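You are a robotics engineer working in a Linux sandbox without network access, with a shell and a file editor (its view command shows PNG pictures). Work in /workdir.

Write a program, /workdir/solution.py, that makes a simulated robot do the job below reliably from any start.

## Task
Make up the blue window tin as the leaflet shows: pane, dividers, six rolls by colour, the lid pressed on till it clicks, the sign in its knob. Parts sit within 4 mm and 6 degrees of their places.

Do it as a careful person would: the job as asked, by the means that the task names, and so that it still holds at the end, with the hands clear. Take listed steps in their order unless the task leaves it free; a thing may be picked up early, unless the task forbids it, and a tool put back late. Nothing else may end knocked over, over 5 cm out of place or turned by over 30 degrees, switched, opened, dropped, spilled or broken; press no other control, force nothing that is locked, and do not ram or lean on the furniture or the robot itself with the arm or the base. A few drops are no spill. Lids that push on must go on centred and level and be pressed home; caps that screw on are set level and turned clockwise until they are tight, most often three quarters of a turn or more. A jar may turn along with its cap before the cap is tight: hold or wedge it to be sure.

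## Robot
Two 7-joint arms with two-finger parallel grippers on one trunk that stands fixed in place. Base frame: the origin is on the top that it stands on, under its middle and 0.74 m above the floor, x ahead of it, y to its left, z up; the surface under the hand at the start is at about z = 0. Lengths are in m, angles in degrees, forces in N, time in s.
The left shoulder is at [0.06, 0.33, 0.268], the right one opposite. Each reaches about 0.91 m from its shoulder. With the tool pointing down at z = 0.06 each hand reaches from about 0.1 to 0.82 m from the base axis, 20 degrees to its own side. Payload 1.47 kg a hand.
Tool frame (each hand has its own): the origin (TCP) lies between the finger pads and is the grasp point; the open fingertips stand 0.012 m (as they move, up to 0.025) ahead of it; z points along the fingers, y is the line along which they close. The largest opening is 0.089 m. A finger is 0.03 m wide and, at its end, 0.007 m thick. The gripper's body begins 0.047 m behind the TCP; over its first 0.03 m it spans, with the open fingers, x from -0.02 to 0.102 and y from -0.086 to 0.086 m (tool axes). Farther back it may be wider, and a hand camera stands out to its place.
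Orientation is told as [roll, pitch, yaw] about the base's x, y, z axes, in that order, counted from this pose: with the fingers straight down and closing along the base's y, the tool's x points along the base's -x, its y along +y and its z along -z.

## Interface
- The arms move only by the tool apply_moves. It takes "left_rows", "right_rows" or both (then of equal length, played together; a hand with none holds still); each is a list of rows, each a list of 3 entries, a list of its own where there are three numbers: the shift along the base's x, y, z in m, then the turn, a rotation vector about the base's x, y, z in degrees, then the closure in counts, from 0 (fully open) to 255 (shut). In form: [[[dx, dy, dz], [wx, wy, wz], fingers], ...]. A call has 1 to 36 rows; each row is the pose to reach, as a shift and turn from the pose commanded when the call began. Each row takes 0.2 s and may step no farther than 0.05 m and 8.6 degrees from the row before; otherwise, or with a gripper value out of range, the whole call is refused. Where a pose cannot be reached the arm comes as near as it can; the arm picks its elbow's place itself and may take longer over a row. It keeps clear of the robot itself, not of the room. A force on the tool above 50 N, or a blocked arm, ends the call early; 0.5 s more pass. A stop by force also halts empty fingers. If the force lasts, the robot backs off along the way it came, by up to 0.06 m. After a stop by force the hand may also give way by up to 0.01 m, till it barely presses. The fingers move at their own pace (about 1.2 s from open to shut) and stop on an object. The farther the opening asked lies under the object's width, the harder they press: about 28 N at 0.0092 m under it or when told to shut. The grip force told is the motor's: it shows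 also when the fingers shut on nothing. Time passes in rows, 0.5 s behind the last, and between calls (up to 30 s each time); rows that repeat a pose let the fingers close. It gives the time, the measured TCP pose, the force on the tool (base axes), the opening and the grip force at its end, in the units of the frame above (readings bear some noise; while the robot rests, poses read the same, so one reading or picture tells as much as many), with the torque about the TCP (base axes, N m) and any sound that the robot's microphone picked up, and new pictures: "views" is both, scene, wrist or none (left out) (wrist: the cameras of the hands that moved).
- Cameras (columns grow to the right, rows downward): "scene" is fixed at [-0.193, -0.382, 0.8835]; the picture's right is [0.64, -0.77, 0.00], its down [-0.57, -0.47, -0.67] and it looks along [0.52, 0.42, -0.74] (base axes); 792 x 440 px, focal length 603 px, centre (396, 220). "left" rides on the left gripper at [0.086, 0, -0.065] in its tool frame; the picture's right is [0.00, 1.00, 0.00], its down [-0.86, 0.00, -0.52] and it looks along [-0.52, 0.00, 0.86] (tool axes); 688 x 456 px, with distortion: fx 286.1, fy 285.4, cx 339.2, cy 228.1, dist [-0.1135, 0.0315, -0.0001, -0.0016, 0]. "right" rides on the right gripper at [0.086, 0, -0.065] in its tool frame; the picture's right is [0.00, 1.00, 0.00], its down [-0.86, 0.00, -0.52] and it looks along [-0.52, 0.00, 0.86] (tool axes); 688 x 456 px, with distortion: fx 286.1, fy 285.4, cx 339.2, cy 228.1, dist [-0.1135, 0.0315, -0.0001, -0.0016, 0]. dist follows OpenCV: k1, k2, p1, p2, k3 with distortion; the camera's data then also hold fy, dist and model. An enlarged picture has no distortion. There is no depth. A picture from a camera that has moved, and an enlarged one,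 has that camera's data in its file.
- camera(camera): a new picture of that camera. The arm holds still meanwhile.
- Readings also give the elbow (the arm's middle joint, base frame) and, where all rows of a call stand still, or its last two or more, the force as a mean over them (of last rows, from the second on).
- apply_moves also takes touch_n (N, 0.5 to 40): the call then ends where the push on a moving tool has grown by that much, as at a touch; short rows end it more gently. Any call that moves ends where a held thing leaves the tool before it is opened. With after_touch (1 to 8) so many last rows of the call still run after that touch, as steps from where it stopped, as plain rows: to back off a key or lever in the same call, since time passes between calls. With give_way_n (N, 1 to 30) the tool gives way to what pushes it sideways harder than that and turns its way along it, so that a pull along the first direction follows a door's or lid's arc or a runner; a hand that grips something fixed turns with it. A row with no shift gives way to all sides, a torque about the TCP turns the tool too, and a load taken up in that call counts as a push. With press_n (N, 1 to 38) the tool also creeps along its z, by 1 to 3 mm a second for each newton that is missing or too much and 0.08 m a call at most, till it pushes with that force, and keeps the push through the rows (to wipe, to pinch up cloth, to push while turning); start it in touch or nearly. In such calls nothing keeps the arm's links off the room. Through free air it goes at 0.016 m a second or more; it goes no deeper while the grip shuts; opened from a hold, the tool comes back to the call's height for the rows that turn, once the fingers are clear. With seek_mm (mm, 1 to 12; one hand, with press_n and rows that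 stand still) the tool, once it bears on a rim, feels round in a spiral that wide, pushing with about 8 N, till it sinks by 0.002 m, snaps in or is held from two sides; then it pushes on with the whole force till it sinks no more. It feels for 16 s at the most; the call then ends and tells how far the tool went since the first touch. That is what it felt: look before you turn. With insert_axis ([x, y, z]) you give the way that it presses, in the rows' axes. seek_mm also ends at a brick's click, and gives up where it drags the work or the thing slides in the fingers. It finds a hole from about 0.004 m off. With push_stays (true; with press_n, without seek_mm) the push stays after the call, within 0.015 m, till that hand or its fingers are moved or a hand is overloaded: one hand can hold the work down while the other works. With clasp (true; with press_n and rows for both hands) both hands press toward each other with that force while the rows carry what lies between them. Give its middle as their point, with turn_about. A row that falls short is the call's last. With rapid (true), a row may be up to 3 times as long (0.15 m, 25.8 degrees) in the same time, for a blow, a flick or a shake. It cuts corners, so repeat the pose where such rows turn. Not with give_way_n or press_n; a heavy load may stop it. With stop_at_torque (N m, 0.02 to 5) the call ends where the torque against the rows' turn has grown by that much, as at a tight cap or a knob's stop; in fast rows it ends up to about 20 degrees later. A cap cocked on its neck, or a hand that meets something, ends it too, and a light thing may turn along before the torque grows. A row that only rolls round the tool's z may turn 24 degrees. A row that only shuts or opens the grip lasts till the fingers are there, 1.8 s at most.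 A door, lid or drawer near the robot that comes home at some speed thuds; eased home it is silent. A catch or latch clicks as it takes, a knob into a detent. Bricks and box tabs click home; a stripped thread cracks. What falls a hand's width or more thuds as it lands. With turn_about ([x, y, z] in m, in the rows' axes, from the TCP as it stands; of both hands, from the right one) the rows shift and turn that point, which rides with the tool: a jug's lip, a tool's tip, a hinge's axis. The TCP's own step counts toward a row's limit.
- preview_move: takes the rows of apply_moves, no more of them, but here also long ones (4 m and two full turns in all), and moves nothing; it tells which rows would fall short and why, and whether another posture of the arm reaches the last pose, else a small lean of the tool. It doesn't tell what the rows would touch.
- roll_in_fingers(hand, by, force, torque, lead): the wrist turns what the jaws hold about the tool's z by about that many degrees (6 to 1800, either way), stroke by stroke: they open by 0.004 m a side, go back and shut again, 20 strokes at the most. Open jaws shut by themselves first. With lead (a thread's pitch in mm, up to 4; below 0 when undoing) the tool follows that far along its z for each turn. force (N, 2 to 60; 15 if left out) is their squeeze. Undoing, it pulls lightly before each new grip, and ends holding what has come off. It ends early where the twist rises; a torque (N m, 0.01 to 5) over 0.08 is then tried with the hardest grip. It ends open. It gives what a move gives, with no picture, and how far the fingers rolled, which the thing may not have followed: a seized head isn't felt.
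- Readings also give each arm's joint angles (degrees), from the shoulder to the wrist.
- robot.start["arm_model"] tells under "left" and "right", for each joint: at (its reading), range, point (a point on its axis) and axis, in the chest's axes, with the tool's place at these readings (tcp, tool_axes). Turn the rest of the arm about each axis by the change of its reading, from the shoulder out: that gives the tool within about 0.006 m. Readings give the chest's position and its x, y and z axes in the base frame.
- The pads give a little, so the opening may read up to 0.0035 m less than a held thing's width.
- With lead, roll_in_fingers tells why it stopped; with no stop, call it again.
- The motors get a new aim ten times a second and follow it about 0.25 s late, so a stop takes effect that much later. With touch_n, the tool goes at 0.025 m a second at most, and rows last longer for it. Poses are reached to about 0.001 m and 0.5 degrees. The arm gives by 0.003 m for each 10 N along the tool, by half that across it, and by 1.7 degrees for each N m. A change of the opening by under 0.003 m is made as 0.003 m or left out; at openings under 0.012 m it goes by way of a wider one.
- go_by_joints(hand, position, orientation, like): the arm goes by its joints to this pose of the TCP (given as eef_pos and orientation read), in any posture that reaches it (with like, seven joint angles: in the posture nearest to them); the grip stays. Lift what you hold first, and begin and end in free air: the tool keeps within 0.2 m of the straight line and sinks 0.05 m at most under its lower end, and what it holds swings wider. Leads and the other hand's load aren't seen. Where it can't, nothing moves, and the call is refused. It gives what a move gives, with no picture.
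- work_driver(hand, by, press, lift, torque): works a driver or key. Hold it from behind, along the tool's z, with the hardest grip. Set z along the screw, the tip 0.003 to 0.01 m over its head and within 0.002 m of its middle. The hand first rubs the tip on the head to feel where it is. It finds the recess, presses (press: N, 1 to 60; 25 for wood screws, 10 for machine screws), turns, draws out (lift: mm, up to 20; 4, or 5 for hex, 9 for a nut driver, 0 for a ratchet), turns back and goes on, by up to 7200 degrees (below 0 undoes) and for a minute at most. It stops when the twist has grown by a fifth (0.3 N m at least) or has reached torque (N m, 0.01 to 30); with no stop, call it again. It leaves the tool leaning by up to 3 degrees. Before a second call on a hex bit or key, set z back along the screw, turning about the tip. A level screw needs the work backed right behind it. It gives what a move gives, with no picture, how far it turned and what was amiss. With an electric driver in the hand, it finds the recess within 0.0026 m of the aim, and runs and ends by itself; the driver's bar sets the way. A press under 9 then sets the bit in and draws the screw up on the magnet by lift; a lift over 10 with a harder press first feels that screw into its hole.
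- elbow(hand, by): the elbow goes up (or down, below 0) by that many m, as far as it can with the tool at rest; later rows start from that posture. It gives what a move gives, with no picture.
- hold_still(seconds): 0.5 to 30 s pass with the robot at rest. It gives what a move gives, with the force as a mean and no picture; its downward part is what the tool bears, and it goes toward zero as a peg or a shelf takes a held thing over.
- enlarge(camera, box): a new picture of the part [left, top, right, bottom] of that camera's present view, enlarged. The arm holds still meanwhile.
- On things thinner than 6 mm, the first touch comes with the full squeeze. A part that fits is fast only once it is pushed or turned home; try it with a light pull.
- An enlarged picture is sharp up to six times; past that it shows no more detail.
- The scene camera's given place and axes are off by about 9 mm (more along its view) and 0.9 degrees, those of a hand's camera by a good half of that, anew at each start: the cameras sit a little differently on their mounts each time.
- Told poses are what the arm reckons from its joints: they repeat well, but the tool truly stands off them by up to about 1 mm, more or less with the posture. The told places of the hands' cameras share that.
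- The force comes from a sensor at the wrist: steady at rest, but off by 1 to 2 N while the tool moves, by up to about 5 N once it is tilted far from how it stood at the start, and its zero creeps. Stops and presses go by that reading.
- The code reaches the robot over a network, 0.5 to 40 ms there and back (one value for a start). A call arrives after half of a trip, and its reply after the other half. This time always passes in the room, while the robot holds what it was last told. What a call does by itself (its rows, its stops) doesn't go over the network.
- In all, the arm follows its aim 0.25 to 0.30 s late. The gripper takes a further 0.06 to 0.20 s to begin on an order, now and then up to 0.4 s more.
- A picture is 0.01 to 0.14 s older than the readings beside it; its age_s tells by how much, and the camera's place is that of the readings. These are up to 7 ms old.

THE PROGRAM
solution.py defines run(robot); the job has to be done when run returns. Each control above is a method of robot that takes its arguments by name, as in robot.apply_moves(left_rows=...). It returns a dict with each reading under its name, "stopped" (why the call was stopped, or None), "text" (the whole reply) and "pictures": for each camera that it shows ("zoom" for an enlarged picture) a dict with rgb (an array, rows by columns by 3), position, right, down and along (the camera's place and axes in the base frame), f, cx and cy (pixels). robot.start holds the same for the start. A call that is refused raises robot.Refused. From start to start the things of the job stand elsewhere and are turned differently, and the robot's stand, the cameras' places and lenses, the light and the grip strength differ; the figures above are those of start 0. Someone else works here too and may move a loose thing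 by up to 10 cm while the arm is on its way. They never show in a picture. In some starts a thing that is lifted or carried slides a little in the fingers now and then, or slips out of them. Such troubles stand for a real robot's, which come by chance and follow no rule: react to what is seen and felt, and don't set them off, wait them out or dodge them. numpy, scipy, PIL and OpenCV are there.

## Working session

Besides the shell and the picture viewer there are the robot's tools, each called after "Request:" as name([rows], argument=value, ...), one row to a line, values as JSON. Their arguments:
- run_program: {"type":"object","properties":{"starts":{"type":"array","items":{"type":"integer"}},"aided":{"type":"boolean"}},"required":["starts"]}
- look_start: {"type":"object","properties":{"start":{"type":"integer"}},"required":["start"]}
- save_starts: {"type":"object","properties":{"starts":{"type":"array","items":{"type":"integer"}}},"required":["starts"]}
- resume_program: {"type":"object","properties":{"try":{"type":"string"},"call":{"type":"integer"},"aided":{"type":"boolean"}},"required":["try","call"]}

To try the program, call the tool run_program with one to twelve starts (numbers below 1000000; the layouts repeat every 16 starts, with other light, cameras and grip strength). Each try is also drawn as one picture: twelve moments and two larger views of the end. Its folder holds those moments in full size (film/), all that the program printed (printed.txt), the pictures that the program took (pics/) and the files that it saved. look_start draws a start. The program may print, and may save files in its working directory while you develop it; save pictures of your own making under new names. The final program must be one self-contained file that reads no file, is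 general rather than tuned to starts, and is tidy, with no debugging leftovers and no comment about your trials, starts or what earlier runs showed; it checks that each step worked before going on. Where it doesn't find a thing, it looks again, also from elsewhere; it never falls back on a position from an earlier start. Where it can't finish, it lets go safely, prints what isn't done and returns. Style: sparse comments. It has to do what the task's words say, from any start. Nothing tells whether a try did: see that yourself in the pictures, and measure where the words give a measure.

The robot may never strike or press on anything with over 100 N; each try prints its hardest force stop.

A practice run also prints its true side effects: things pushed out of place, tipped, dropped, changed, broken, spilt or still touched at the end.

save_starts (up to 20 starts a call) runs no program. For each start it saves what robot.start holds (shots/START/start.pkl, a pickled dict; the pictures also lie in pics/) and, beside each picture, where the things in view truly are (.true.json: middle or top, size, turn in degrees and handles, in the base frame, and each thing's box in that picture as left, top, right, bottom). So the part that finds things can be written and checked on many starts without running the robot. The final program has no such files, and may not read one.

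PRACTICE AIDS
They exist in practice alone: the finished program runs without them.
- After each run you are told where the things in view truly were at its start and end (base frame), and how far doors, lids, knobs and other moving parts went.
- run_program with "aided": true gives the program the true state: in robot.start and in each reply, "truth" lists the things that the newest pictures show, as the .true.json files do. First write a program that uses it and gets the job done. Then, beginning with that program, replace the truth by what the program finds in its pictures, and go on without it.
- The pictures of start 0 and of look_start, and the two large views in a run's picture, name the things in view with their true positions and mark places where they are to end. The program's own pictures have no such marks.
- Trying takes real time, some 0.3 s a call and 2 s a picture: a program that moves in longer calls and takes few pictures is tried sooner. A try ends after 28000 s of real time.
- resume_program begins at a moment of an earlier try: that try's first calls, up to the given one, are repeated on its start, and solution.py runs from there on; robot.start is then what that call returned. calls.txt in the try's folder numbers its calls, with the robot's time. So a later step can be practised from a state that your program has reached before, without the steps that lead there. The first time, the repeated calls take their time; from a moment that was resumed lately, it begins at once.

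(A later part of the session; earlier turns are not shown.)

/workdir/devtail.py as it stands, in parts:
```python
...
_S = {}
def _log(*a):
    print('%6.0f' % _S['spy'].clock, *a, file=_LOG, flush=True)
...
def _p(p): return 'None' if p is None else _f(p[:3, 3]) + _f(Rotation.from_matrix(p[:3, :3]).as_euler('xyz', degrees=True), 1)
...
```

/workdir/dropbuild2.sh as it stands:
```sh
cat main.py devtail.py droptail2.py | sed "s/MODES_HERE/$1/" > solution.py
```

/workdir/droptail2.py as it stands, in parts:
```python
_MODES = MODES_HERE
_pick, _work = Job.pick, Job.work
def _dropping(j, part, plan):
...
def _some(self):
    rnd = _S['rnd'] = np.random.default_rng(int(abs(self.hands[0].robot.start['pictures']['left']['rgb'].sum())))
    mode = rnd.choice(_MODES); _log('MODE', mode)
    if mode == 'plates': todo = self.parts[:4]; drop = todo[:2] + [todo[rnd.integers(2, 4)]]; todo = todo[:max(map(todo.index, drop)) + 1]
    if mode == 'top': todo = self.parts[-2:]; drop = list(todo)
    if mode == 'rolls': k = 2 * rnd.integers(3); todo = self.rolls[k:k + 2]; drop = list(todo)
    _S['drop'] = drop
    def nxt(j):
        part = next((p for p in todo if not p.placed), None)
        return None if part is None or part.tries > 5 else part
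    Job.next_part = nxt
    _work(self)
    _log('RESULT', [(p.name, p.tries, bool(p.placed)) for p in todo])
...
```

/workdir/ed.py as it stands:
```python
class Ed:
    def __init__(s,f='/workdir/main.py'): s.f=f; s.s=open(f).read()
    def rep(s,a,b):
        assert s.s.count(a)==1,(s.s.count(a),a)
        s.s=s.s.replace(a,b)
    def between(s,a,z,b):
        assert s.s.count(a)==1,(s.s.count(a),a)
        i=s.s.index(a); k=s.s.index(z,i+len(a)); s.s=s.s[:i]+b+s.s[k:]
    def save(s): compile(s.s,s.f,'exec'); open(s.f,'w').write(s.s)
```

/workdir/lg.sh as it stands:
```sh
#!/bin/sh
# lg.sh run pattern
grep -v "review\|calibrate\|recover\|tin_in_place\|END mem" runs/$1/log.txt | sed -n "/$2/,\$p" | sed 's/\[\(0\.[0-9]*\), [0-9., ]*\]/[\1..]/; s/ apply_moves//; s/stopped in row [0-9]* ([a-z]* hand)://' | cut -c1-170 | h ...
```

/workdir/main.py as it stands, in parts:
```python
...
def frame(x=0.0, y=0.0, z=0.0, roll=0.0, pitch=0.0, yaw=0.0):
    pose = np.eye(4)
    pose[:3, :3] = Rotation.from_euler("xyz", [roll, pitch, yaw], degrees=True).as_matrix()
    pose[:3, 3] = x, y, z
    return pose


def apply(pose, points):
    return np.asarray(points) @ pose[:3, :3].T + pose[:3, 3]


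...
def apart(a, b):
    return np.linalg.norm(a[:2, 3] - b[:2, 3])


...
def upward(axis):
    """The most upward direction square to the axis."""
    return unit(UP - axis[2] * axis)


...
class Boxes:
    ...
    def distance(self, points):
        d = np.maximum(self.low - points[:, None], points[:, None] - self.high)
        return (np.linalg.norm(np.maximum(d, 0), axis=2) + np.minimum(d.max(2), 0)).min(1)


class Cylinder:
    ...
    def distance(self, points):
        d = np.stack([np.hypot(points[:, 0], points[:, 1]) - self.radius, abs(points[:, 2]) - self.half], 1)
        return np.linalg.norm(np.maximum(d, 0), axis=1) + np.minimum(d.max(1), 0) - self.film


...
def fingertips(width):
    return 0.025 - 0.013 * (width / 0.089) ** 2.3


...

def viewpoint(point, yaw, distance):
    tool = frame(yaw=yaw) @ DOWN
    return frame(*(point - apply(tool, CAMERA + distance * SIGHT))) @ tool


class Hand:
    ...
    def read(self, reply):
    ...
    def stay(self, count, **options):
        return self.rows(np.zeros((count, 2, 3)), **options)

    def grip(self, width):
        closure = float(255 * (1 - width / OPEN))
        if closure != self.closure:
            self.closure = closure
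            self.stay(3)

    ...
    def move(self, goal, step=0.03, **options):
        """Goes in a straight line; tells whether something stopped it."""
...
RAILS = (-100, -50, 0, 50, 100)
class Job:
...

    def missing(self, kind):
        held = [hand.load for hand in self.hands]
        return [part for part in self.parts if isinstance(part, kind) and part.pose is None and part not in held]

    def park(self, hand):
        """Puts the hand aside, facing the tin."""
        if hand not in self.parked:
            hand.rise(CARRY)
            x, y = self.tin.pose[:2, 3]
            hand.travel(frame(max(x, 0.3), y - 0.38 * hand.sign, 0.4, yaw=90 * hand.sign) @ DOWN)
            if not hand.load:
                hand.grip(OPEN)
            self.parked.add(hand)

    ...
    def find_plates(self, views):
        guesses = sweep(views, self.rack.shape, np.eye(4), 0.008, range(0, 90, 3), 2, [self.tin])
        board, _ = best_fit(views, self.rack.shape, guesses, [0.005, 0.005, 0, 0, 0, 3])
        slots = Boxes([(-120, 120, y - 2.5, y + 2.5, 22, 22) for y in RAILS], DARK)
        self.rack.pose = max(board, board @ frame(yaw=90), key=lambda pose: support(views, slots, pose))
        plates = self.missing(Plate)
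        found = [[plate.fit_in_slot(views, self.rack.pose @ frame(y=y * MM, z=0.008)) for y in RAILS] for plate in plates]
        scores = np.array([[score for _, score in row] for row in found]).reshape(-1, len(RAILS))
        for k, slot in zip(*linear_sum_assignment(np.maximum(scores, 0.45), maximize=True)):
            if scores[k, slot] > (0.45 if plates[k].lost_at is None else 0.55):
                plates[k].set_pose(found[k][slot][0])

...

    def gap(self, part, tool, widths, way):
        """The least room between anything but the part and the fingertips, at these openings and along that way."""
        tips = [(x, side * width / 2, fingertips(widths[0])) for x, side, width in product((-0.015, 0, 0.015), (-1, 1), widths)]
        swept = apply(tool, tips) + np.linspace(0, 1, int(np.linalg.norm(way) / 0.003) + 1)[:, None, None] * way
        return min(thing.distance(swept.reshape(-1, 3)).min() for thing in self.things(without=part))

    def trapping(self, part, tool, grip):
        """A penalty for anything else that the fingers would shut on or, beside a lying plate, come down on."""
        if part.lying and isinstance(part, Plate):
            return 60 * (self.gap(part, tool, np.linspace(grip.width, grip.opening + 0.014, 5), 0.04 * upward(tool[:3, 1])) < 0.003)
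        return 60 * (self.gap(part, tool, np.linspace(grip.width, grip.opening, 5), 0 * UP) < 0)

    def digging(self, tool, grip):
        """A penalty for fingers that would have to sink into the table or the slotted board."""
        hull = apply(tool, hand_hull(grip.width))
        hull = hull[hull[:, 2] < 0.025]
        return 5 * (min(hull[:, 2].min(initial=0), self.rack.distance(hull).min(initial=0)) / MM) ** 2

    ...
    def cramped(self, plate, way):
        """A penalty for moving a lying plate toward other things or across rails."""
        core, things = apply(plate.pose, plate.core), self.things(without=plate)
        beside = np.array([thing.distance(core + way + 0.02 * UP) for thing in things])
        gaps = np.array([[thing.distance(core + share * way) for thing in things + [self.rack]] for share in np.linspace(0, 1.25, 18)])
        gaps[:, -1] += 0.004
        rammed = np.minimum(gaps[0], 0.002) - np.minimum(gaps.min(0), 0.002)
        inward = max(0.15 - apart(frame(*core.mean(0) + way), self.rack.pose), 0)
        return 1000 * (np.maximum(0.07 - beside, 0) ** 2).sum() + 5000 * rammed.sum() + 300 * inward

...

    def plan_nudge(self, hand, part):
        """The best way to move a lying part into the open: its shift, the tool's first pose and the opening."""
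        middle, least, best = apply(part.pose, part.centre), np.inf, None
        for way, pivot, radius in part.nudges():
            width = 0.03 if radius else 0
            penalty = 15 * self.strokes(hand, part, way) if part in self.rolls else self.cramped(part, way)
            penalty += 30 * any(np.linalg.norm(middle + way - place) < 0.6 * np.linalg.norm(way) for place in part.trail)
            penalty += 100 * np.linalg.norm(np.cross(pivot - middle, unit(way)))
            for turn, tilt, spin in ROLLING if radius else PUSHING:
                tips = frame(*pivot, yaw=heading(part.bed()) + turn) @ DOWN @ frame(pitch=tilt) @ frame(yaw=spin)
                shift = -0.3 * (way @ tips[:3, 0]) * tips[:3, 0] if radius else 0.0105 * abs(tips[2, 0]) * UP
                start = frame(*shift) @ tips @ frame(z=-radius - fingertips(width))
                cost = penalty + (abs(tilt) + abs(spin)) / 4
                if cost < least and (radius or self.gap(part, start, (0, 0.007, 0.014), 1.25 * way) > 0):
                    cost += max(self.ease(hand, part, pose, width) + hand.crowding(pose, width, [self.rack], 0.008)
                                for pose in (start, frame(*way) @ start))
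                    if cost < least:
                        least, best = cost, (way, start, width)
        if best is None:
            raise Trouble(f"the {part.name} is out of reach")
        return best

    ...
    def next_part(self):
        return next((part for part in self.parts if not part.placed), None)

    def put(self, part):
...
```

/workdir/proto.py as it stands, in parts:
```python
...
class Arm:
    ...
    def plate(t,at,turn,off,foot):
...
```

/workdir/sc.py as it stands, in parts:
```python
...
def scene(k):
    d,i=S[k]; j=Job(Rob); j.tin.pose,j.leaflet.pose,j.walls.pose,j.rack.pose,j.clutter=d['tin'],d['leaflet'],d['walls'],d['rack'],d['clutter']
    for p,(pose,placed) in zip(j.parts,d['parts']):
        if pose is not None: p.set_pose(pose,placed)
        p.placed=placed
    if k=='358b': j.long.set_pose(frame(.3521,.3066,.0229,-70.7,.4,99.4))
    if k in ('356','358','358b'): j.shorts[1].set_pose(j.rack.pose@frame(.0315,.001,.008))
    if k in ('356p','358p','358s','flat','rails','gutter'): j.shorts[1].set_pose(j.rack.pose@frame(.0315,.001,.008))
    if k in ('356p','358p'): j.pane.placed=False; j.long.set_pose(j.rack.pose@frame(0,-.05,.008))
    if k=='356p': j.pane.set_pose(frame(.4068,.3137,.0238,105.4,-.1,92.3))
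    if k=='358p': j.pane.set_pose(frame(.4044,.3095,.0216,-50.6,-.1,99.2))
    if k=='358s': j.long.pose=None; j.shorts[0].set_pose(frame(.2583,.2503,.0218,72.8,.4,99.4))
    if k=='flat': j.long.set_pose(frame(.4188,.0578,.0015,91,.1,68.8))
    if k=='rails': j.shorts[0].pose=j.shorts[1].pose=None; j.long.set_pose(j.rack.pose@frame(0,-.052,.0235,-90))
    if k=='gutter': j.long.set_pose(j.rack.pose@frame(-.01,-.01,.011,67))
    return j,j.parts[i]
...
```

```bash
cd /workdir; grep -h RESULT runs/036_*/log.txt; ./lg.sh 036_start358 "DROP short" 70 | grep -v "lower\|check"; echo; ./lg.sh 036_start356 "DROP pane" 16 | grep -v "find_parts\|lower\|check\|find_fallen"; echo; ./lg.sh 036_start370 "DROP pane" 22 | grep -v "find_parts\|lower\|check\|find_fallen"; echo; ./lg.sh 036_start366 "DROP long" 16 | grep -v "find_parts\|lower\|check\|find_fallen"
```

```text
  1199 RESULT [('pane', 3, True), ('long divider', 2, True), ('short divider', 2, True)]
  1651 RESULT [('pane', 2, True), ('long divider', 2, True), ('short divider', 6, False)]
   964 RESULT [('pane', 2, True), ('long divider', 3, True), ('short divider', 2, True)]
  1124 RESULT [('pane', 2, True), ('long divider', 2, True), ('short divider', 1, True), ('short divider', 2, True)]
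   804 RESULT [('pane', 2, True), ('long divider', 2, True), ('short divider', 2, True)]
  1293 RESULT [('pane', 4, True), ('long divider', 2, True), ('short divider', 1, True), ('short divider', 2, True)]
   959 RESULT [('pane', 2, True), ('long divider', 2, True), ('short divider', 3, True)]
   838 RESULT [('pane', 2, True), ('long divider', 2, True), ('short divider', 2, True)]
   743 DROP short divider 6 [259.9 255.4 225.0][178.0 9.0 -80.8]
   784 find_parts #449 short divider None  missing: short divider
   811 find_fallen:short_divider #463 [0.64..] [257.3 253.0 23.2][76.0 1.0 99.7] vs truth [-1.3 -2.0 -0.6] tilt 70
   865 inspect:short_divider #492 left [0.64..] [257.3 253.8 21.9][72.3 0.2 99.4] vs truth [-0.7 -1.4 -1.0] tilt 70
   882   #497 left [290.8 348.9 88.2] F [-0.5, 0.2, 0.5] w 0.0  touch
   882 TROUBLE #497 nudge:short_divider the fingers met something over the short divider []
   925 inspect:short_divider #528 left [0.64..] [257.2 253.8 21.9][71.6 0.2 99.4] vs truth [-0.9 -1.3 -0.1] tilt 70
   953   #536 left [271.3 337.5 55.9] F [0.0, -0.2, -0.1] w 0.0  touch
   970 nudge:short_divider #549 
   987 inspect:short_divider #560 left [0.6..] [257.7 252.0 21.7][72.3 0.4 99.5] vs truth [-0.6 -1.7 -0.6] tilt 70
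  1015   #568 left [271.8 336.4 54.7] F [-0.1, -0.2, 1.0] w 0.0  touch
  1032 nudge:short_divider #581 
  1050 inspect:short_divider #592 left [0.65..] [259.2 248.8 22.0][72.1 0.3 99.5] vs truth [-0.9 -1.4 -0.1] tilt 70
  1076   #599 left [273.2 333.1 55.7] F [-0.4, 0.0, 0.1] w 0.0  touch
  1093 nudge:short_divider #612 
  1111 inspect:short_divider #623 left [0.6..] [259.9 246.7 22.2][71.8 0.5 99.7] vs truth [-0.7 -1.0 -0.4] tilt 70
  1134   #630 left [290.7 198.1 50.6] F [-0.3, -0.2, 0.6] w 0.0644  touch
  1139   #633 left [289.6 199.0 97.1] F [-0.3, 0.0, 0.0] w 0.0468  the held thing left the tool
  1139 TROUBLE #633 pick:short_divider the short divider is not in the fingers [0.77]
  1177 find_parts #662 short divider None  missing: short divider
  1203 find_fallen:short_divider #675 [0.61..] [255.0 248.0 26.0][74.0 -1.9 98.5] vs truth [-1.3 1.6 0.9] tilt 69
  1258 inspect:short_divider #704 left [0.6..] [254.5 248.6 24.5][71.7 -1.3 98.5] vs truth [-0.5 1.4 0.2] tilt 69
  1307 nudge:short_divider #726 
  1325 inspect:short_divider #739 left [0.62..] [212.4 248.6 21.2][71.3 0.6 91.8] vs truth [-1.5 -1.7 -0.8] tilt 69
  1375 nudge:short_divider #763 
  1394 inspect:short_divider #776 left [0.52..] [211.6 293.8 22.4][69.0 -1.0 91.6] vs truth [-0.6 0.5 -0.1] tilt 70
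  1445 nudge:short_divider #800 
  1463 inspect:short_divider #813 left [0.53..] [210.8 331.0 21.9][68.6 1.0 92.0] vs truth [1.1 0.5 -1.0] tilt 70
  1483   #821 left [220.3 390.0 73.4] F [-1.7, -1.1, -0.3] w 0.0644  touch
  1484 TROUBLE #822 pick:short_divider the hand met something beside the short divider [0.61]
  1530 inspect:short_divider #855 left [0.5..] [211.3 331.0 22.2][68.6 0.9 91.7] vs truth [1.0 0.6 -0.4] tilt 70
  1581 nudge:short_divider #879 
  1599 inspect:short_divider #892 left [0.6..] [210.5 367.9 22.6][70.2 0.9 91.6] vs truth [0.8 0.1 -0.1] tilt 70
  1620   #900 left [224.9 427.4 60.0] F [-2.0, -0.7, -0.1] w 0.0648  touch
  1621 TROUBLE #901 pick:short_divider the hand met something beside the short divider [0.56]
  1651 RESULT [('pane', 2, True), ('long divider', 2, True), ('short divider', 6, False)]

   175 DROP pane 6 [399.2 304.8 225.3][178.0 5.2 -88.0]
   301 inspect:pane #170 left [0.95..] [406.4 311.9 24.3][105.5 -0.2 92.1] vs truth [0.3 0.3 0.8] tilt 106
   348 nudge:pane #188 
   364 inspect:pane #198 left [0.83..] [408.6 323.3 14.0][98.6 0.0 91.9] vs truth [0.6 1.9 0.9] tilt 97
   384   #202 left [388.4 322.7 46.4] F [-0.5, 0.7, 0.3] w 0.0  touch
   384 TROUBLE #202 nudge:pane the fingers met something over the pane []
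   429 inspect:pane #232 left [0.77..] [491.5 326.0 1.9][-80.7 -0.3 91.7] vs truth [0.7 -2.8 -0.7] tilt 97
   450   #237 left [452.8 219.7 31.6] F [-0.6, 0.0, 0.0] w 0.0  touch
   478 nudge:pane #251 
   494 inspect:pane #261 left [0.95..] [495.6 371.4 1.8][-83.8 -0.1 91.7] vs truth [0.2 -0.3 0.2] tilt 96
   541 nudge:pane #279 
   558 inspect:pane #289 left [0.96..] [497.1 408.3 1.7][-84.4 -0.1 91.3] vs truth [0.3 0.1 -0.3] tilt 96
   583 pick:pane #297 left [0.95] cost 7 tilt 3 0.084 [48.0 -9.9 42.7][-93.0 0.0 0.0]
   612 hand_over:pane #312 ([0.59], '[0.0 0.0 93.0][180.0 0.0 180.0]')

   272 DROP pane 2 [421.7 351.0 235.0][-178.1 1.1 87.3]
   384 inspect:pane #227 left [0.96..] [420.9 350.7 26.7][106.4 0.9 84.5] vs truth [0.5 0.4 -1.3] tilt 106
   407   #235 left [469.2 390.2 241.0] F [0.0, -0.2, -0.5] w 0.0751 heard: thud |  the held thing left the tool
   407 TROUBLE #235 pick:pane the pane is not in the fingers [1.0]
   521 inspect:pane #299 left [0.96..] [413.5 381.5 29.6][107.3 2.1 81.0] vs truth [-0.2 0.1 0.0] tilt 107
   546 pick:pane #307 left [1.0] cost 6 tilt 14 0.084 [-48.0 6.9 41.3][87.0 0.0 -0.0]
   570 hand_over:pane #322 ([0.68], '[0.0 0.0 93.0][180.0 0.0 -0.0]')
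   600   #331 right [225.2 24.1 97.1] F [0.3, 0.7, -0.1] w 0.0029  touch
   662 inspect:long_divider #374 left [0.84..] [369.5 353.9 8.4][1.8 0.0 87.3] vs truth [-0.2 1.6 0.3] tilt 0
   685 pick:long_divider #383 left [0.91] cost 1 tilt 2 0.0029 
   687   #385 left [371.0 353.8 232.2] F [-0.2, -0.1, -0.5] w 0.0149 heard: thud
   691 DROP long divider 5 [371.0 353.8 232.2][-174.1 1.8 87.5]
   802 inspect:long_divider #453 left [0.85..] [369.4 352.8 24.5][89.9 0.0 87.2] vs truth [0.4 0.6 0.3] tilt 90
   827 pick:long_divider #462 left [0.76] cost 7 tilt 0 0.0559 [48.0 19.0 28.0][90.0 0.0 -0.0]

   389 DROP long divider 3 [396.3 447.4 226.8][178.7 0.2 86.4]
   506 inspect:long_divider #277 left [0.71..] [400.2 447.1 26.9][93.0 0.2 86.2] vs truth [0.2 1.3 -1.0] tilt 90
   529 TROUBLE #285 pick:long_divider the long divider is not in the fingers [0.97]
   646 inspect:long_divider #350 left [0.73..] [396.4 447.5 27.6][94.3 0.1 85.6] vs truth [0.3 1.4 -0.9] tilt 90
   668 pick:long_divider #359 left [0.84] cost 7 tilt 1 0.056 [-48.0 17.5 26.9][-87.0 0.0 -180.0]
   697 hand_over:long_divider #375 ([0.73], '[0.0 0.0 65.0][180.0 0.0 -0.0]')
   724   #384 right [250.3 142.1 78.9] F [-0.8, 0.4, 0.4] w 0.0027  touch
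   782 inspect:short_divider #422 left [0.93..] [352.5 480.2 7.7][0.0 0.0 86.2] vs truth [0.2 0.5 -0.3] tilt 0
   804 pick:short_divider #431 left [1.0] cost 10 tilt 0 0.0027 
   806   #433 left [352.0 479.8 222.3] F [0.7, -0.7, 0.7] w 0.0147 heard: thud
```

```bash
cd /workdir && python3 - <<'E'
from ed import Ed
e=Ed()
e.between('''    def missing(self, kind):''','''    def park(''','''    def missing(self, kind):
        """The parts to look for. One that was lost comes last, so that it is not mistaken for its twin."""
        held = [hand.load for hand in self.hands]
        parts = [part for part in self.parts if isinstance(part, kind) and part.pose is None and part not in held]
        return sorted(parts, key=lambda part: part.lost_at is not None)

''')
e.rep('''.reshape(-1, len(RAILS))
''','''.reshape(-1, len(RAILS))
        scores[[plate.lost_at is not None for plate in plates]] -= 0.1
''')
e.rep("if scores[k, slot] > (0.45 if plates[k].lost_at is None else 0.55):","if scores[k, slot] > 0.45:")
e.rep('''        return next((part for part in self.parts if not part.placed), None)
''','''        """The first part not yet in place, or its standing twin if it has fallen over beside that."""
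        part, twin, *_ = [part for part in self.parts if not part.placed] + [None, None]
        if twin in self.shorts and part in self.shorts and part.pose is not None and twin.pose is not None:
            if part.lying and not twin.lying and apart(part.pose, twin.pose) < 0.15:
                return twin
        return part
''')
e.between('''    def gap(self, part''','''    def digging''','''    def trapping(self, part, tool, grip):
        """A penalty for anything else that the fingers would shut on or, beside a lying plate, come down on."""
        things = self.things(without=part)
        if part.lying and isinstance(part, Plate):
            return 60 * (tip_room(things, tool, grip.width, grip.opening + 0.014, 0.04 * upward(tool[:3, 1])) < 0.003)
        return 60 * (tip_room(things, tool, grip.width, grip.opening, np.zeros(3)) < 0)

''')
e.rep('''def viewpoint(point''','''def tip_room(things, tool, inner, outer, way):
    """The least gap to the things of the fingertips' ends, taken between two widths and moved along a way."""
    tips = [(x, side * width / 2, fingertips(inner)) for x, side, width in product((-0.015, 0, 0.015), (-1, 1), np.linspace(inner, outer, 5))]
    swept = apply(tool, tips) + np.linspace(0, 1, int(np.linalg.norm(way) / 0.003) + 1)[:, None, None] * way
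    return min(thing.distance(swept.reshape(-1, 3)).min() for thing in things)


def viewpoint(point''')
e.rep('''        gaps[:, -1] += 0.004
''','''        gaps[:, -1] += 0.004
        if ((gaps[0] > 0.005) & (gaps.min(0) < 0))[:, 1::3].any():
            return np.inf
''')
e.rep('''toward other things or across rails."""''','''toward other things or across rails; its middle line may meet none."""''')
e.rep('''                if cost < least and (radius or self.gap(part, start, (0, 0.007, 0.014), 1.25 * way) > 0):
''','''                if cost < least and (radius or self.free_push(part, start, 1.25 * way)):
''')
e.rep('''    def plan_nudge(''','''    def free_push(self, part, start, way):
        things, rails = (tip_room(things, start, 0, 0.014, way) for things in (self.things(without=part), [self.rack]))
        return things > 0 and rails > -0.003

    def plan_nudge(''')
e.save()
s=open('droptail2.py').read()
s=s.replace("drop = todo[:2] + [todo[rnd.integers(2, 4)]]; todo = todo[:max(map(todo.index, drop)) + 1]","drop = todo[:2] + [todo[rnd.integers(2, 4)]]\n    if mode == 'shorts': todo = self.parts[1:4]; drop = todo[1:]")
s=s.replace("        part = next((p for p in todo if not p.placed), None)\n","        keep, j.parts = j.parts, todo; part = _next(j); j.parts = keep\n").replace("_pick, _work = Job.pick, Job.work","_pick, _work, _next = Job.pick, Job.work, Job.next_part")
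s=s.replace("    _S['drop'] = drop\n","    _S['late'] = []\n    if mode == 'seat': todo = self.parts[1:6]; drop = []; _S['late'] = [todo[0], todo[1], todo[3]]\n    _S['drop'] = drop\n")
s+='''_hover = Job.hover
def _late(j, hand, part, hold):
    seat = _hover(j, hand, part, hold); rnd = _S['rnd']
    if part in _S['late']:
        _S['late'].remove(part); z = rnd.uniform(0.05, 0.125)
        hand.move(seat @ frame(z=z) @ hold @ frame(roll=rnd.uniform(-3, 3) * (z > 0.09)), step=0.003, touch_n=4)
        shut = hand.closure; hand.load = None; hand.grip(hand.held.width + 0.006); hand.stay(6); hand.closure = shut; hand.stay(4)
        _log('DROP', part.name, '%.3f' % z, _p(hand.pose))
        hand.load = part; hand.stay(1)
    return seat
Job.hover = _late
'''
open('droptail2.py','w').write(s)
s=open('sc.py').read()
s=s.replace("if k=='358s': j.long.pose=None;","if k=='358s': j.long.pose=j.shorts[1].pose=None;")
open('sc.py','w').write(s)
E
python3 sc.py | cut -c1-150 | grep -v "^    \[\|^   w"; python3 t39.py | grep -A3 "==" | cut -c1-120 | grep -v "^    \["
```

```text
== 356 [  1.28 -51.59  22.9 ]
long divider [351.6 304.9  22.9] left cost 31 tilt 15 hemmed True 1.0s
  way [  1.4  -39.98  -0.  ] start [319.74 430.88  53.8 ] yaw -178 tilt 0 gap 15 0.4s
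long divider [353.28 256.93  22.9 ] left cost 5 tilt 18 hemmed False 0.3s
== 358 [  1.67 -49.23  15.1 ]
long divider [352.1 306.6  15.1] left cost 99 tilt 5 hemmed True 0.3s
  way [-6.53 39.46  0.  ] start [346.42 177.47  53.96] yaw 99 tilt 0 gap 51 0.5s
long divider [344.26 353.96  15.1 ] left cost 6 tilt 24 hemmed False 1.5s
== 360 [  5.41 -97.75  21.7 ]
pane [482.1 174.2  21.7] left cost 23 tilt 9 hemmed True 0.3s
  way [-0.63 40.    0.  ] start [525.37  69.86  52.69] yaw 91 tilt 0 gap 24 0.3s
pane [481.35 222.19  21.7 ] left cost 8 tilt 19 hemmed False 1.0s
== 350 [   0.6  -101.75   21.  ]
pane [453.3 445.5  21. ] left cost 5 tilt 52 hemmed False 0.3s
== 341 [ 6.17 -8.86 11.1 ]
short divider [359.  394.8  11.1] left cost 100 tilt 26 hemmed True 0.3s
  way [-2.3  39.93  0.  ] start [379.78 307.85  39.91] yaw 93 tilt 0 gap 31 0.5s
short divider [356.24 442.72  11.1 ] left cost 101 tilt 26 hemmed True 0.7s
  way [-2.3  39.93  0.  ] start [377.02 355.77  39.91] yaw -87 tilt 0 gap 31 0.5s
short divider [353.47 490.64  11.1 ] left cost 4 tilt 13 hemmed False 3.1s
== 358b [  1.67 -49.23  22.9 ]
long divider [352.1 306.6  22.9] left cost 26 tilt 22 hemmed True 0.2s
  way [  6.53 -39.46  -0.  ] start [304.46 427.49  54.05] yaw -171 tilt 0 gap 14 0.4s
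long divider [359.94 259.24  22.9 ] left cost 5 tilt 19 hemmed False 0.4s
== 356p [   7.9 -107.1   23.8]
pane [406.8 313.7  23.8] left cost 22 tilt 15 hemmed True 0.5s
  way [-1.61 39.97  0.  ] start [450.81 210.41  35.09] yaw 92 tilt 0 gap 10 0.2s
pane [404.87 361.66  23.8 ] left cost 18 tilt 19 hemmed True 0.6s
  way [-1.61 39.97  0.  ] start [448.88 258.37  35.09] yaw -178 tilt 0 gap 10 0.3s
pane [402.95 409.62  23.8 ] left cost 16 tilt 12 hemmed True 0.7s
  way [-1.61 39.97  0.  ] start [446.96 306.33  35.09] yaw -178 tilt 0 gap 56 0.3s
pane [401.02 457.58  23.8 ] left cost 16 tilt 12 hemmed True 0.7s
  way [-1.61 39.97  0.  ] start [445.03 354.29  35.09] yaw -178 tilt 0 gap 77 0.3s
== 358s [-38.73  52.44  21.8 ]
short divider [258.3 250.3  21.8] left cost 18 tilt 14 hemmed True 0.3s
  way [  6.53 -39.46  -0.  ] start [282.34 343.54  55.77] yaw -171 tilt 0 gap 70 0.4s
short divider [266.14 202.94  21.8 ] left cost 11 tilt 16 hemmed True 1.4s
  way [  6.53 -39.46  -0.  ] start [278.88 294.29  52.22] yaw 99 tilt 0 gap 48 0.3s
short divider [273.98 155.59  21.8 ] left cost 29 tilt 20 hemmed True 4.4s
  way [39.45  6.62  0.  ] start [253.03 164.22  44.33] yaw 99 tilt 0 gap 4 0.6s
short divider [321.32 163.53  21.8 ] left cost 6 tilt 2 hemmed False 0.6s
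== 358p [  -3.93 -101.31   21.6 ]
pane [404.4 309.5  21.6] left cost 11 tilt 59 hemmed False 0.3s
== flat [-248.28 -108.97    1.5 ]
long divider [418.8  57.8   1.5] right cost 12 tilt 1 hemmed False 0.3s
== rails [  0.  -52.   23.5]
long divider [352.06 303.63  23.5 ] left cost 6 tilt 0 hemmed False 0.3s
== gutter [-10. -10.  11.]
long divider [310.49 291.98  11.  ] right cost 127 tilt 26 hemmed True 0.3s
  way [  1.58 -39.97  -0.  ] start [343.23 420.37  49.33] yaw -178 tilt 0 gap 31 0.7s
long divider [312.38 244.02  11.  ] left cost 6 tilt 13 hemmed False 0.3s
== 029_start352 8 missing [] 9s
green roll [ 688.92 -185.54   27.48] None cost inf False hemmed True 0.0s
  way [-15.89   1.88   0.  ] start [ 676.51 -184.07   75.  ] yaw -7 tilt 20 gap 13 0.9s
green roll [ 669.85 -183.28   27.48] None cost inf False hemmed True 0.0s
--
== 029_start351 8 missing [] 9s
pink roll [ 443.62 -279.13   36.49] right cost 5 tilt 24 hemmed False 0.0s
== 029_start350 8 missing ['pane'] 9s
pane [453.3 445.5  21. ] left cost 5 tilt 52 hemmed False 0.4s
== 025_start341 8 missing ['short divider'] 8s
short divider [359.  394.8  11.1] left cost 100 tilt 26 hemmed True 0.3s
  way [-2.3  39.93  0.  ] start [379.78 307.85  39.91] yaw 93 tilt 0 gap 31 0.5s
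short divider [356.24 442.72  11.1 ] left cost 101 tilt 26 hemmed True 0.7s
--
== 025_start349 8 missing [] 9s
white roll [237.9  43.9  24.9] right cost 13 tilt 12 hemmed True 0.1s
  way [-39.65   5.29   0.  ] start [307.28  34.64  44.9 ] yaw 82 tilt 0 gap 6 0.7s
white roll [190.32  50.25  24.9 ] right cost 1 tilt 2 hemmed False 0.0s
```

```bash
cd /workdir && cp main.py main_v11.py && sh dropbuild2.sh "['seat','seat','seat','shorts']" && python3 -c "
import solution, numpy as np
a=np.array([]).reshape(-1,5); a[[]]-=.1"
```

```text
(no output)
```

Request:
run_program(starts=[374,375,376,377,378,379,380,381], aided=true)

```text
start 374: the program ran to its end; ended at 1033 s after 583 calls; force stops 0; side effects: none; picture: runs/037_start374/film.png
truly, at the start (base frame, m): blue window tin middle [0.221, 0.012, 0.045], turned -73.0 degrees; window pane middle [0.402, 0.314, 0.05], turned -81.0 degrees; long divider middle [0.353, 0.306, 0.036], turned -81.0 degrees; short divider middle [0.259, 0.26, 0.036], turned -81.0 degrees; short divider middle [0.299, 0.327, 0.036], turned -81.0 degrees; yellow sign middle [0.205, 0.282, 0.036], turned -81.0 degrees; white cracker roll middle [0.384, -0.284, 0.057], turned -73.0 degrees; white cracker roll middle [0.475, -0.358, 0.057], turned -33.0 degrees; pink cracker roll middle [0.394, -0.368, 0.057], turned -33.0 degrees; pink cracker roll middle [0.455, -0.19, 0.057], turned -113.0 degrees; green cracker roll middle [0.374, -0.199, 0.057], turned -113.0 degrees; green cracker roll middle [0.465, -0.274, 0.057], turned -73.0 degrees; blue tin lid middle [0.248, -0.308, 0.038], turned 94.0 degrees; cracker tin leaflet middle [0.579, 0.051, 0.133], turned -85.0 degrees; roll board middle [0.332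, -0.29, 0.004], turned -83.0 degrees; slotted board middle [0.304, 0.298, 0.011], turned -81.0 degrees
truly, at the end (base frame, m): blue window tin middle [0.221, 0.011, 0.045], turned -73.0 degrees; window pane middle [0.402, 0.314, 0.05], turned -81.0 degrees; long divider middle [0.223, 0.012, 0.032], turned -73.0 degrees; short divider middle [0.196, 0.041, 0.055], turned 17.0 degrees; short divider middle [0.299, 0.327, 0.036], turned -81.0 degrees; yellow sign middle [0.205, 0.282, 0.036], turned -81.0 degrees; white cracker roll middle [0.384, -0.284, 0.057], turned -73.0 degrees; white cracker roll middle [0.475, -0.358, 0.057], turned -33.0 degrees; pink cracker roll middle [0.394, -0.368, 0.057], turned -33.0 degrees; pink cracker roll middle [0.455, -0.19, 0.057], turned -113.0 degrees; green cracker roll middle [0.374, -0.199, 0.057], turned -113.0 degrees; green cracker roll middle [0.465, -0.274, 0.057], turned -73.0 degrees; blue tin lid middle [0.248, -0.308, 0.038], turned 94.0 degrees; slotted board middle [0.304, 0.298, 0.011], turned -81.0 degrees; roll board middle [0.332, -0.29, 0.004], turned -83.0 degrees
Trying again: the long divider is not in the fingers.
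Trying again: the short divider is not in the fingers.
Trying again: the short divider is not where it was.
Trying again: the short divider is not where it was.
Trying again: the short divider is not where it was.
Trying again: the short divider is not where it was.
Not done: pane, short divider, short divider, white roll, white roll, pink roll, pink roll, green roll, green roll, lid, sign

start 375: the program ran to its end; ended at 880 s after 473 calls; force stops 0; side effects: none; picture: runs/037_start375/film.png
truly, at the start (base frame, m): blue window tin middle [0.28, 0.164, 0.045], turned 166.0 degrees; window pane middle [0.462, 0.511, 0.05], turned -79.0 degrees; long divider middle [0.413, 0.502, 0.036], turned -79.0 degrees; short divider middle [0.321, 0.453, 0.036], turned -79.0 degrees; short divider middle [0.358, 0.522, 0.036], turned -79.0 degrees; yellow sign middle [0.266, 0.474, 0.036], turned -79.0 degrees; white cracker roll middle [0.386, -0.108, 0.057], turned -82.0 degrees; white cracker roll middle [0.464, -0.196, 0.057], turned -42.0 degrees; pink cracker roll middle [0.39, -0.315, 0.025], turned -174.0 degrees; pink cracker roll middle [0.471, -0.027, 0.057], turned -122.0 degrees; green cracker roll middle [0.39, -0.023, 0.057], turned -122.0 degrees; green cracker roll middle [0.468, -0.111, 0.057], turned -82.0 degrees; blue tin lid middle [0.213, -0.113, 0.038], turned -113.0 degrees; roll board middle [0.334, -0.106, 0.004], turned -92.0 degrees; cracker tin leaflet middle [0.617, 0.192, 0.133], turned -92.0 degrees; slotted board middle [0.364, 0.492, 0.011], turned -79.0 degrees
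truly, at the end (base frame, m): blue window tin middle [0.28, 0.164, 0.045], turned 166.0 degrees; window pane middle [0.461, 0.51, 0.05], turned -79.0 degrees; long divider middle [0.28, 0.162, 0.032], turned 166.0 degrees; short divider middle [0.345, 0.458, 0.024], turned -79.0 degrees; short divider middle [0.38, 0.516, 0.025], turned -78.0 degrees; yellow sign middle [0.265, 0.472, 0.036], turned -79.0 degrees; white cracker roll middle [0.386, -0.108, 0.057], turned -82.0 degrees; white cracker roll middle [0.464, -0.196, 0.057], turned -42.0 degrees; pink cracker roll middle [0.39, -0.315, 0.025], turned -174.0 degrees; pink cracker roll middle [0.471, -0.027, 0.057], turned -122.0 degrees; green cracker roll middle [0.39, -0.023, 0.057], turned -122.0 degrees; green cracker roll middle [0.468, -0.111, 0.057], turned -82.0 degrees; blue tin lid middle [0.213, -0.113, 0.038], turned -113.0 degrees; slotted board middle [0.363, 0.492, 0.011], turned -79.0 degrees; roll board middle [0.334, -0.106, 0.004], turned -92.0 degrees
Trying again: the short divider is not in the fingers.
Trying again: the short divider is not in the fingers.
Not done: pane, short divider, short divider, white roll, white roll, pink roll, pink roll, green roll, green roll, lid, sign

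start 376: the program ran to its end; ended at 709 s after 368 calls; force stops 0; side effects: none; picture: runs/037_start376/film.png
truly, at the start (base frame, m): blue window tin middle [0.24, -0.13, 0.045], turned 12.0 degrees; window pane middle [0.485, 0.169, 0.05], turned -89.0 degrees; long divider middle [0.435, 0.168, 0.036], turned -89.0 degrees; short divider middle [0.336, 0.137, 0.036], turned -89.0 degrees; short divider middle [0.385, 0.198, 0.036], turned -89.0 degrees; yellow sign middle [0.285, 0.167, 0.036], turned -89.0 degrees; white cracker roll middle [0.432, -0.372, 0.057], turned -79.0 degrees; white cracker roll middle [0.607, -0.449, 0.025], turned -91.0 degrees; pink cracker roll middle [0.433, -0.457, 0.057], turned -39.0 degrees; pink cracker roll middle [0.512, -0.285, 0.057], turned -119.0 degrees; green cracker roll middle [0.43, -0.287, 0.057], turned -119.0 degrees; green cracker roll middle [0.514, -0.37, 0.057], turned -79.0 degrees; blue tin lid middle [0.3, -0.374, 0.038], turned -89.0 degrees; cracker tin leaflet middle [0.648, -0.041, 0.133], turned -88.0 degrees; roll board middle [0.38, -0.373, 0.004], turned -89.0 degrees; slotted board middle [0.385, 0.168, 0.011], turned -89.0 degrees
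truly, at the end (base frame, m): blue window tin middle [0.24, -0.13, 0.045], turned 12.0 degrees; window pane middle [0.485, 0.169, 0.05], turned -90.0 degrees; long divider middle [0.24, -0.127, 0.032], turned 12.0 degrees; short divider middle [0.335, 0.138, 0.036], turned -90.0 degrees; short divider middle [0.205, -0.134, 0.032], turned -78.0 degrees; yellow sign middle [0.285, 0.167, 0.036], turned -90.0 degrees; white cracker roll middle [0.432, -0.372, 0.057], turned -79.0 degrees; white cracker roll middle [0.607, -0.449, 0.025], turned -91.0 degrees; pink cracker roll middle [0.433, -0.457, 0.057], turned -39.0 degrees; pink cracker roll middle [0.512, -0.285, 0.057], turned -119.0 degrees; green cracker roll middle [0.43, -0.287, 0.057], turned -119.0 degrees; green cracker roll middle [0.514, -0.37, 0.057], turned -79.0 degrees; blue tin lid middle [0.3, -0.374, 0.038], turned -89.0 degrees; slotted board middle [0.385, 0.168, 0.011], turned -90.0 degrees; roll board middle [0.38, -0.373, 0.004], turned -89.0 degrees
Trying again: the long divider is not in the fingers.
Trying again: the short divider is not in the fingers.
Trying again: the short divider is out of reach.
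Trying again: the short divider is out of reach.
Trying again: the short divider is out of reach.
Trying again: the short divider is out of reach.
Not done: pane, short divider, short divider, white roll, white roll, pink roll, pink roll, green roll, green roll, lid, sign

start 377: the program ran to its end; ended at 1356 s after 766 calls; force stops 0; side effects: none; picture: runs/037_start377/film.png
truly, at the start (base frame, m): blue window tin middle [0.217, -0.15, 0.045], turned 115.0 degrees; window pane middle [0.45, 0.173, 0.05], turned -88.0 degrees; long divider middle [0.4, 0.171, 0.036], turned -88.0 degrees; short divider middle [0.301, 0.138, 0.036], turned -88.0 degrees; short divider middle [0.349, 0.2, 0.036], turned -88.0 degrees; yellow sign middle [0.25, 0.166, 0.036], turned -88.0 degrees; white cracker roll middle [0.405, -0.44, 0.057], turned -76.0 degrees; white cracker roll middle [0.492, -0.52, 0.057], turned -36.0 degrees; pink cracker roll middle [0.41, -0.525, 0.057], turned -36.0 degrees; pink cracker roll middle [0.484, -0.249, 0.049], turned -30.0 degrees; green cracker roll middle [0.399, -0.356, 0.057], turned -116.0 degrees; green cracker roll middle [0.486, -0.435, 0.057], turned -76.0 degrees; blue tin lid middle [0.238, -0.485, 0.037], turned -90.0 degrees; roll board middle [0.353, -0.444, 0.004], turned -86.0 degrees; cracker tin leaflet middle [0.624, -0.091, 0.133], turned -88.0 degrees; slotted board middle [0.35, 0.17, 0.011], turned -88.0 degrees
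truly, at the end (base frame, m): blue window tin middle [0.214, -0.152, 0.045], turned 115.0 degrees; window pane middle [0.45, 0.173, 0.05], turned -88.0 degrees; long divider middle [0.211, -0.152, 0.032], turned -65.0 degrees; short divider middle [0.197, -0.119, 0.032], turned -155.0 degrees; short divider middle [0.226, -0.184, 0.032], turned 26.0 degrees; yellow sign middle [0.25, 0.166, 0.036], turned -88.0 degrees; white cracker roll middle [0.211, -0.234, 0.053], turned -52.0 degrees; white cracker roll middle [0.274, -0.202, 0.053], turned 30.0 degrees; pink cracker roll middle [0.41, -0.525, 0.057], turned -36.0 degrees; pink cracker roll middle [0.484, -0.249, 0.049], turned -30.0 degrees; green cracker roll middle [0.399, -0.356, 0.057], turned -116.0 degrees; green cracker roll middle [0.486, -0.435, 0.057], turned -76.0 degrees; blue tin lid middle [0.238, -0.485, 0.037], turned -90.0 degrees; slotted board middle [0.35, 0.17, 0.011], turned -88.0 degrees; roll board middle [0.353, -0.444, 0.004], turned -86.0 degrees
Trying again: the long divider is not in the fingers.
Trying again: the long divider is not in the fingers.
Trying again: the long divider is askew or not alone in the fingers.
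Trying again: the long divider is askew or not alone in the fingers.
Trying again: the short divider is not in the fingers.
Trying again: the short divider is not where it was.
Trying again: the white roll is not in the fingers.
Not done: pane, pink roll, pink roll, green roll, green roll, lid, sign

start 378: the program ran to its end; ended at 1133 s after 570 calls; force stops 0; side effects: none; picture: runs/037_start378/film.png
truly, at the start (base frame, m): blue window tin middle [0.264, 0.186, 0.045], turned 109.0 degrees; window pane middle [0.486, 0.448, 0.05], turned -98.0 degrees; long divider middle [0.437, 0.455, 0.036], turned -98.0 degrees; short divider middle [0.333, 0.438, 0.036], turned -98.0 degrees; short divider middle [0.391, 0.491, 0.036], turned -98.0 degrees; yellow sign middle [0.288, 0.475, 0.036], turned -98.0 degrees; white cracker roll middle [0.388, -0.157, 0.057], turned -84.0 degrees; white cracker roll middle [0.57, -0.303, 0.025], turned -98.0 degrees; pink cracker roll middle [0.379, -0.281, 0.057], turned 9.0 degrees; pink cracker roll middle [0.476, -0.078, 0.057], turned -124.0 degrees; green cracker roll middle [0.382, -0.056, 0.057], turned -134.0 degrees; green cracker roll middle [0.561, -0.251, 0.025], turned -98.0 degrees; blue tin lid middle [0.21, -0.143, 0.038], turned 71.0 degrees; roll board middle [0.337, -0.153, 0.004], turned -94.0 degrees; cracker tin leaflet middle [0.627, 0.192, 0.133], turned -94.0 degrees; slotted board middle [0.387, 0.462, 0.011], turned -98.0 degrees
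truly, at the end (base frame, m): blue window tin middle [0.263, 0.185, 0.045], turned 108.0 degrees; window pane middle [0.496, 0.447, 0.05], turned -98.0 degrees; long divider middle [0.261, 0.185, 0.032], turned 108.0 degrees; short divider middle [0.273, 0.15, 0.032], turned 18.0 degrees; short divider middle [0.25, 0.219, 0.032], turned -162.0 degrees; yellow sign middle [0.298, 0.474, 0.036], turned -98.0 degrees; white cracker roll middle [0.388, -0.157, 0.057], turned -84.0 degrees; white cracker roll middle [0.57, -0.303, 0.025], turned -98.0 degrees; pink cracker roll middle [0.379, -0.281, 0.057], turned 9.0 degrees; pink cracker roll middle [0.476, -0.078, 0.057], turned -124.0 degrees; green cracker roll middle [0.382, -0.056, 0.057], turned -134.0 degrees; green cracker roll middle [0.561, -0.251, 0.025], turned -98.0 degrees; blue tin lid middle [0.21, -0.143, 0.038], turned 71.0 degrees; roll board middle [0.337, -0.153, 0.004], turned -94.0 degrees; slotted board middle [0.397, 0.461, 0.011], turned -98.0 degrees
Trying again: the short divider is not in the fingers.
Trying again: the short divider is not in the fingers.
Trying again: the short divider is not in the fingers.
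Trying again: the short divider is not in the fingers.
Not done: pane, white roll, white roll, pink roll, pink roll, green roll, green roll, lid, sign

start 379: the program ran to its end; ended at 1175 s after 663 calls; force stops 0; side effects: none; picture: runs/037_start379/film.png
truly, at the start (base frame, m): blue window tin middle [0.225, 0.077, 0.045], turned 165.0 degrees; window pane middle [0.387, 0.421, 0.05], turned -79.0 degrees; long divider middle [0.337, 0.411, 0.036], turned -79.0 degrees; short divider middle [0.245, 0.362, 0.036], turned -79.0 degrees; short divider middle [0.283, 0.431, 0.036], turned -79.0 degrees; yellow sign middle [0.19, 0.382, 0.036], turned -79.0 degrees; white cracker roll middle [0.394, -0.194, 0.057], turned -75.0 degrees; white cracker roll middle [0.513, -0.371, 0.025], turned 8.0 degrees; pink cracker roll middle [0.402, -0.279, 0.057], turned -35.0 degrees; pink cracker roll middle [0.468, -0.102, 0.057], turned -115.0 degrees; green cracker roll middle [0.387, -0.109, 0.057], turned -115.0 degrees; green cracker roll middle [0.476, -0.186, 0.057], turned -75.0 degrees; blue tin lid middle [0.263, -0.206, 0.038], turned -85.0 degrees; cracker tin leaflet middle [0.583, 0.135, 0.133], turned -85.0 degrees; roll board middle [0.343, -0.199, 0.004], turned -85.0 degrees; slotted board middle [0.288, 0.401, 0.011], turned -79.0 degrees
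truly, at the end (base frame, m): blue window tin middle [0.222, 0.071, 0.045], turned 165.0 degrees; window pane middle [0.386, 0.421, 0.05], turned -79.0 degrees; long divider middle [0.222, 0.069, 0.032], turned 165.0 degrees; short divider middle [0.256, 0.061, 0.032], turned -105.0 degrees; short divider middle [0.283, 0.431, 0.036], turned -79.0 degrees; yellow sign middle [0.19, 0.382, 0.036], turned -79.0 degrees; white cracker roll middle [0.394, -0.194, 0.057], turned -75.0 degrees; white cracker roll middle [0.513, -0.371, 0.025], turned 8.0 degrees; pink cracker roll middle [0.402, -0.279, 0.057], turned -35.0 degrees; pink cracker roll middle [0.468, -0.102, 0.057], turned -115.0 degrees; green cracker roll middle [0.387, -0.109, 0.057], turned -115.0 degrees; green cracker roll middle [0.476, -0.186, 0.057], turned -75.0 degrees; blue tin lid middle [0.263, -0.206, 0.038], turned -85.0 degrees; slotted board middle [0.288, 0.401, 0.011], turned -79.0 degrees; roll board middle [0.343, -0.199, 0.004], turned -85.0 degrees
truly, parts that move: brown mailer right back ear turns from 90 (shut) to 0 (open) degrees: 0 at the start, 0 to 0 on the way, 0 at the end; brown mailer right outer wall turns from 90 (shut) to 0 (open) degrees: -0 at the start, -0 to -0 on the way, -0 at the end
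Trying again: the long divider is not in the fingers.
Trying again: the hand met something beside the long divider.
Trying again: the hand met something beside the long divider.
Trying again: the hand met something beside the long divider.
Trying again: the short divider is not in the fingers.
Trying again: the hand met something beside the short divider.
Trying again: the short divider is not where it was.
Trying again: the short divider is out of reach.
Trying again: the short divider is out of reach.
Not done: pane, short divider, short divider, white roll, white roll, pink roll, pink roll, green roll, green roll, lid, sign

start 380: the program ran to its end; ended at 1179 s after 638 calls; force stops 0; side effects: none; picture: runs/037_start380/film.png
truly, at the start (base frame, m): blue window tin middle [0.273, 0.016, 0.045], turned 166.0 degrees; window pane middle [0.413, 0.335, 0.05], turned -86.0 degrees; long divider middle [0.363, 0.332, 0.036], turned -86.0 degrees; short divider middle [0.265, 0.296, 0.036], turned -86.0 degrees; short divider middle [0.311, 0.359, 0.036], turned -86.0 degrees; yellow sign middle [0.213, 0.322, 0.036], turned -86.0 degrees; white cracker roll middle [0.403, -0.309, 0.057], turned -168.0 degrees; white cracker roll middle [0.524, -0.447, 0.025], turned 2.0 degrees; pink cracker roll middle [0.431, -0.476, 0.025], turned -2.0 degrees; pink cracker roll middle [0.491, -0.141, 0.057], turned 100.0 degrees; green cracker roll middle [0.413, -0.198, 0.057], turned -137.0 degrees; green cracker roll middle [0.522, -0.221, 0.057], turned 59.0 degrees; blue tin lid middle [0.239, -0.245, 0.036], turned 104.0 degrees; cracker tin leaflet middle [0.605, 0.071, 0.133], turned -84.0 degrees; roll board middle [0.37, -0.266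, 0.004], turned -84.0 degrees; slotted board middle [0.313, 0.329, 0.011], turned -86.0 degrees
truly, at the end (base frame, m): blue window tin middle [0.271, 0.013, 0.045], turned 167.0 degrees; window pane middle [0.413, 0.336, 0.05], turned -86.0 degrees; long divider middle [0.271, 0.011, 0.032], turned -13.0 degrees; short divider middle [0.236, 0.019, 0.032], turned 77.0 degrees; short divider middle [0.306, 0.003, 0.032], turned 77.0 degrees; yellow sign middle [0.213, 0.322, 0.036], turned -86.0 degrees; white cracker roll middle [0.333, -0.04, 0.053], turned -137.0 degrees; white cracker roll middle [0.35, 0.026, 0.053], turned -46.0 degrees; pink cracker roll middle [0.431, -0.476, 0.025], turned -2.0 degrees; pink cracker roll middle [0.491, -0.141, 0.057], turned 100.0 degrees; green cracker roll middle [0.413, -0.198, 0.057], turned -137.0 degrees; green cracker roll middle [0.522, -0.221, 0.057], turned 59.0 degrees; blue tin lid middle [0.239, -0.245, 0.036], turned 104.0 degrees; slotted board middle [0.313, 0.329, 0.011], turned -86.0 degrees; roll board middle [0.37, -0.266, 0.004], turned -84.0 degrees
Trying again: the long divider is not in the fingers.
Trying again: the long divider is not where it was.
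Trying again: the short divider is not in the fingers.
Trying again: the white roll is not in the fingers.
Not done: pane, pink roll, pink roll, green roll, green roll, lid, sign

start 381: the program ran to its end; ended at 1647 s after 902 calls; force stops 0; side effects: none; picture: runs/037_start381/film.png
truly, at the start (base frame, m): blue window tin middle [0.336, 0.185, 0.045], turned 28.0 degrees; window pane middle [0.518, 0.472, 0.05], turned -87.0 degrees; long divider middle [0.468, 0.469, 0.036], turned -87.0 degrees; short divider middle [0.37, 0.434, 0.036], turned -87.0 degrees; short divider middle [0.417, 0.497, 0.036], turned -87.0 degrees; yellow sign middle [0.318, 0.462, 0.036], turned -87.0 degrees; white cracker roll middle [0.394, -0.13, 0.057], turned -88.0 degrees; white cracker roll middle [0.46, -0.339, 0.025], turned -12.0 degrees; pink cracker roll middle [0.383, -0.214, 0.057], turned -48.0 degrees; pink cracker roll middle [0.487, -0.056, 0.057], turned -128.0 degrees; green cracker roll middle [0.406, -0.046, 0.057], turned -128.0 degrees; green cracker roll middle [0.491, -0.148, 0.057], turned -72.0 degrees; blue tin lid middle [0.244, -0.149, 0.037], turned -95.0 degrees; slotted board middle [0.418, 0.467, 0.011], turned -87.0 degrees; roll board middle [0.343, -0.123, 0.004], turned -98.0 degrees; cracker tin leaflet middle [0.65, 0.145, 0.133], turned -96.0 degrees
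truly, at the end (base frame, m): blue window tin middle [0.336, 0.179, 0.045], turned 29.0 degrees; window pane middle [0.517, 0.472, 0.05], turned -87.0 degrees; long divider middle [0.336, 0.181, 0.032], turned -151.0 degrees; short divider middle [0.367, 0.199, 0.032], turned 120.0 degrees; short divider middle [0.304, 0.164, 0.032], turned 120.0 degrees; yellow sign middle [0.317, 0.461, 0.036], turned -87.0 degrees; white cracker roll middle [0.253, 0.175, 0.053], turned -1.0 degrees; white cracker roll middle [0.46, -0.339, 0.025], turned -12.0 degrees; pink cracker roll middle [0.387, -0.215, 0.057], turned -48.0 degrees; pink cracker roll middle [0.492, -0.059, 0.057], turned -128.0 degrees; green cracker roll middle [0.411, -0.047, 0.057], turned -128.0 degrees; green cracker roll middle [0.495, -0.15, 0.057], turned -72.0 degrees; blue tin lid middle [0.242, -0.152, 0.037], turned -95.0 degrees; roll board middle [0.347, -0.124, 0.004], turned -98.0 degrees; slotted board middle [0.417, 0.467, 0.011], turned -87.0 degrees
Trying again: the long divider is not in the fingers.
Trying again: the long divider catches on something.
Trying again: the short divider is not in the fingers.
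Trying again: the fingers met something over the short divider.
Trying again: the hand met something beside the short divider.
Trying again: the short divider is not where it was.
Trying again: the white roll is not in the fingers.
Trying again: the hand met something beside the white roll.
Trying again: the hand met something beside the white roll.
Trying again: the hand met something beside the white roll.
Trying again: the hand met something beside the white roll.
Not done: pane, white roll, white roll, pink roll, pink roll, green roll, green roll, lid, sign
```

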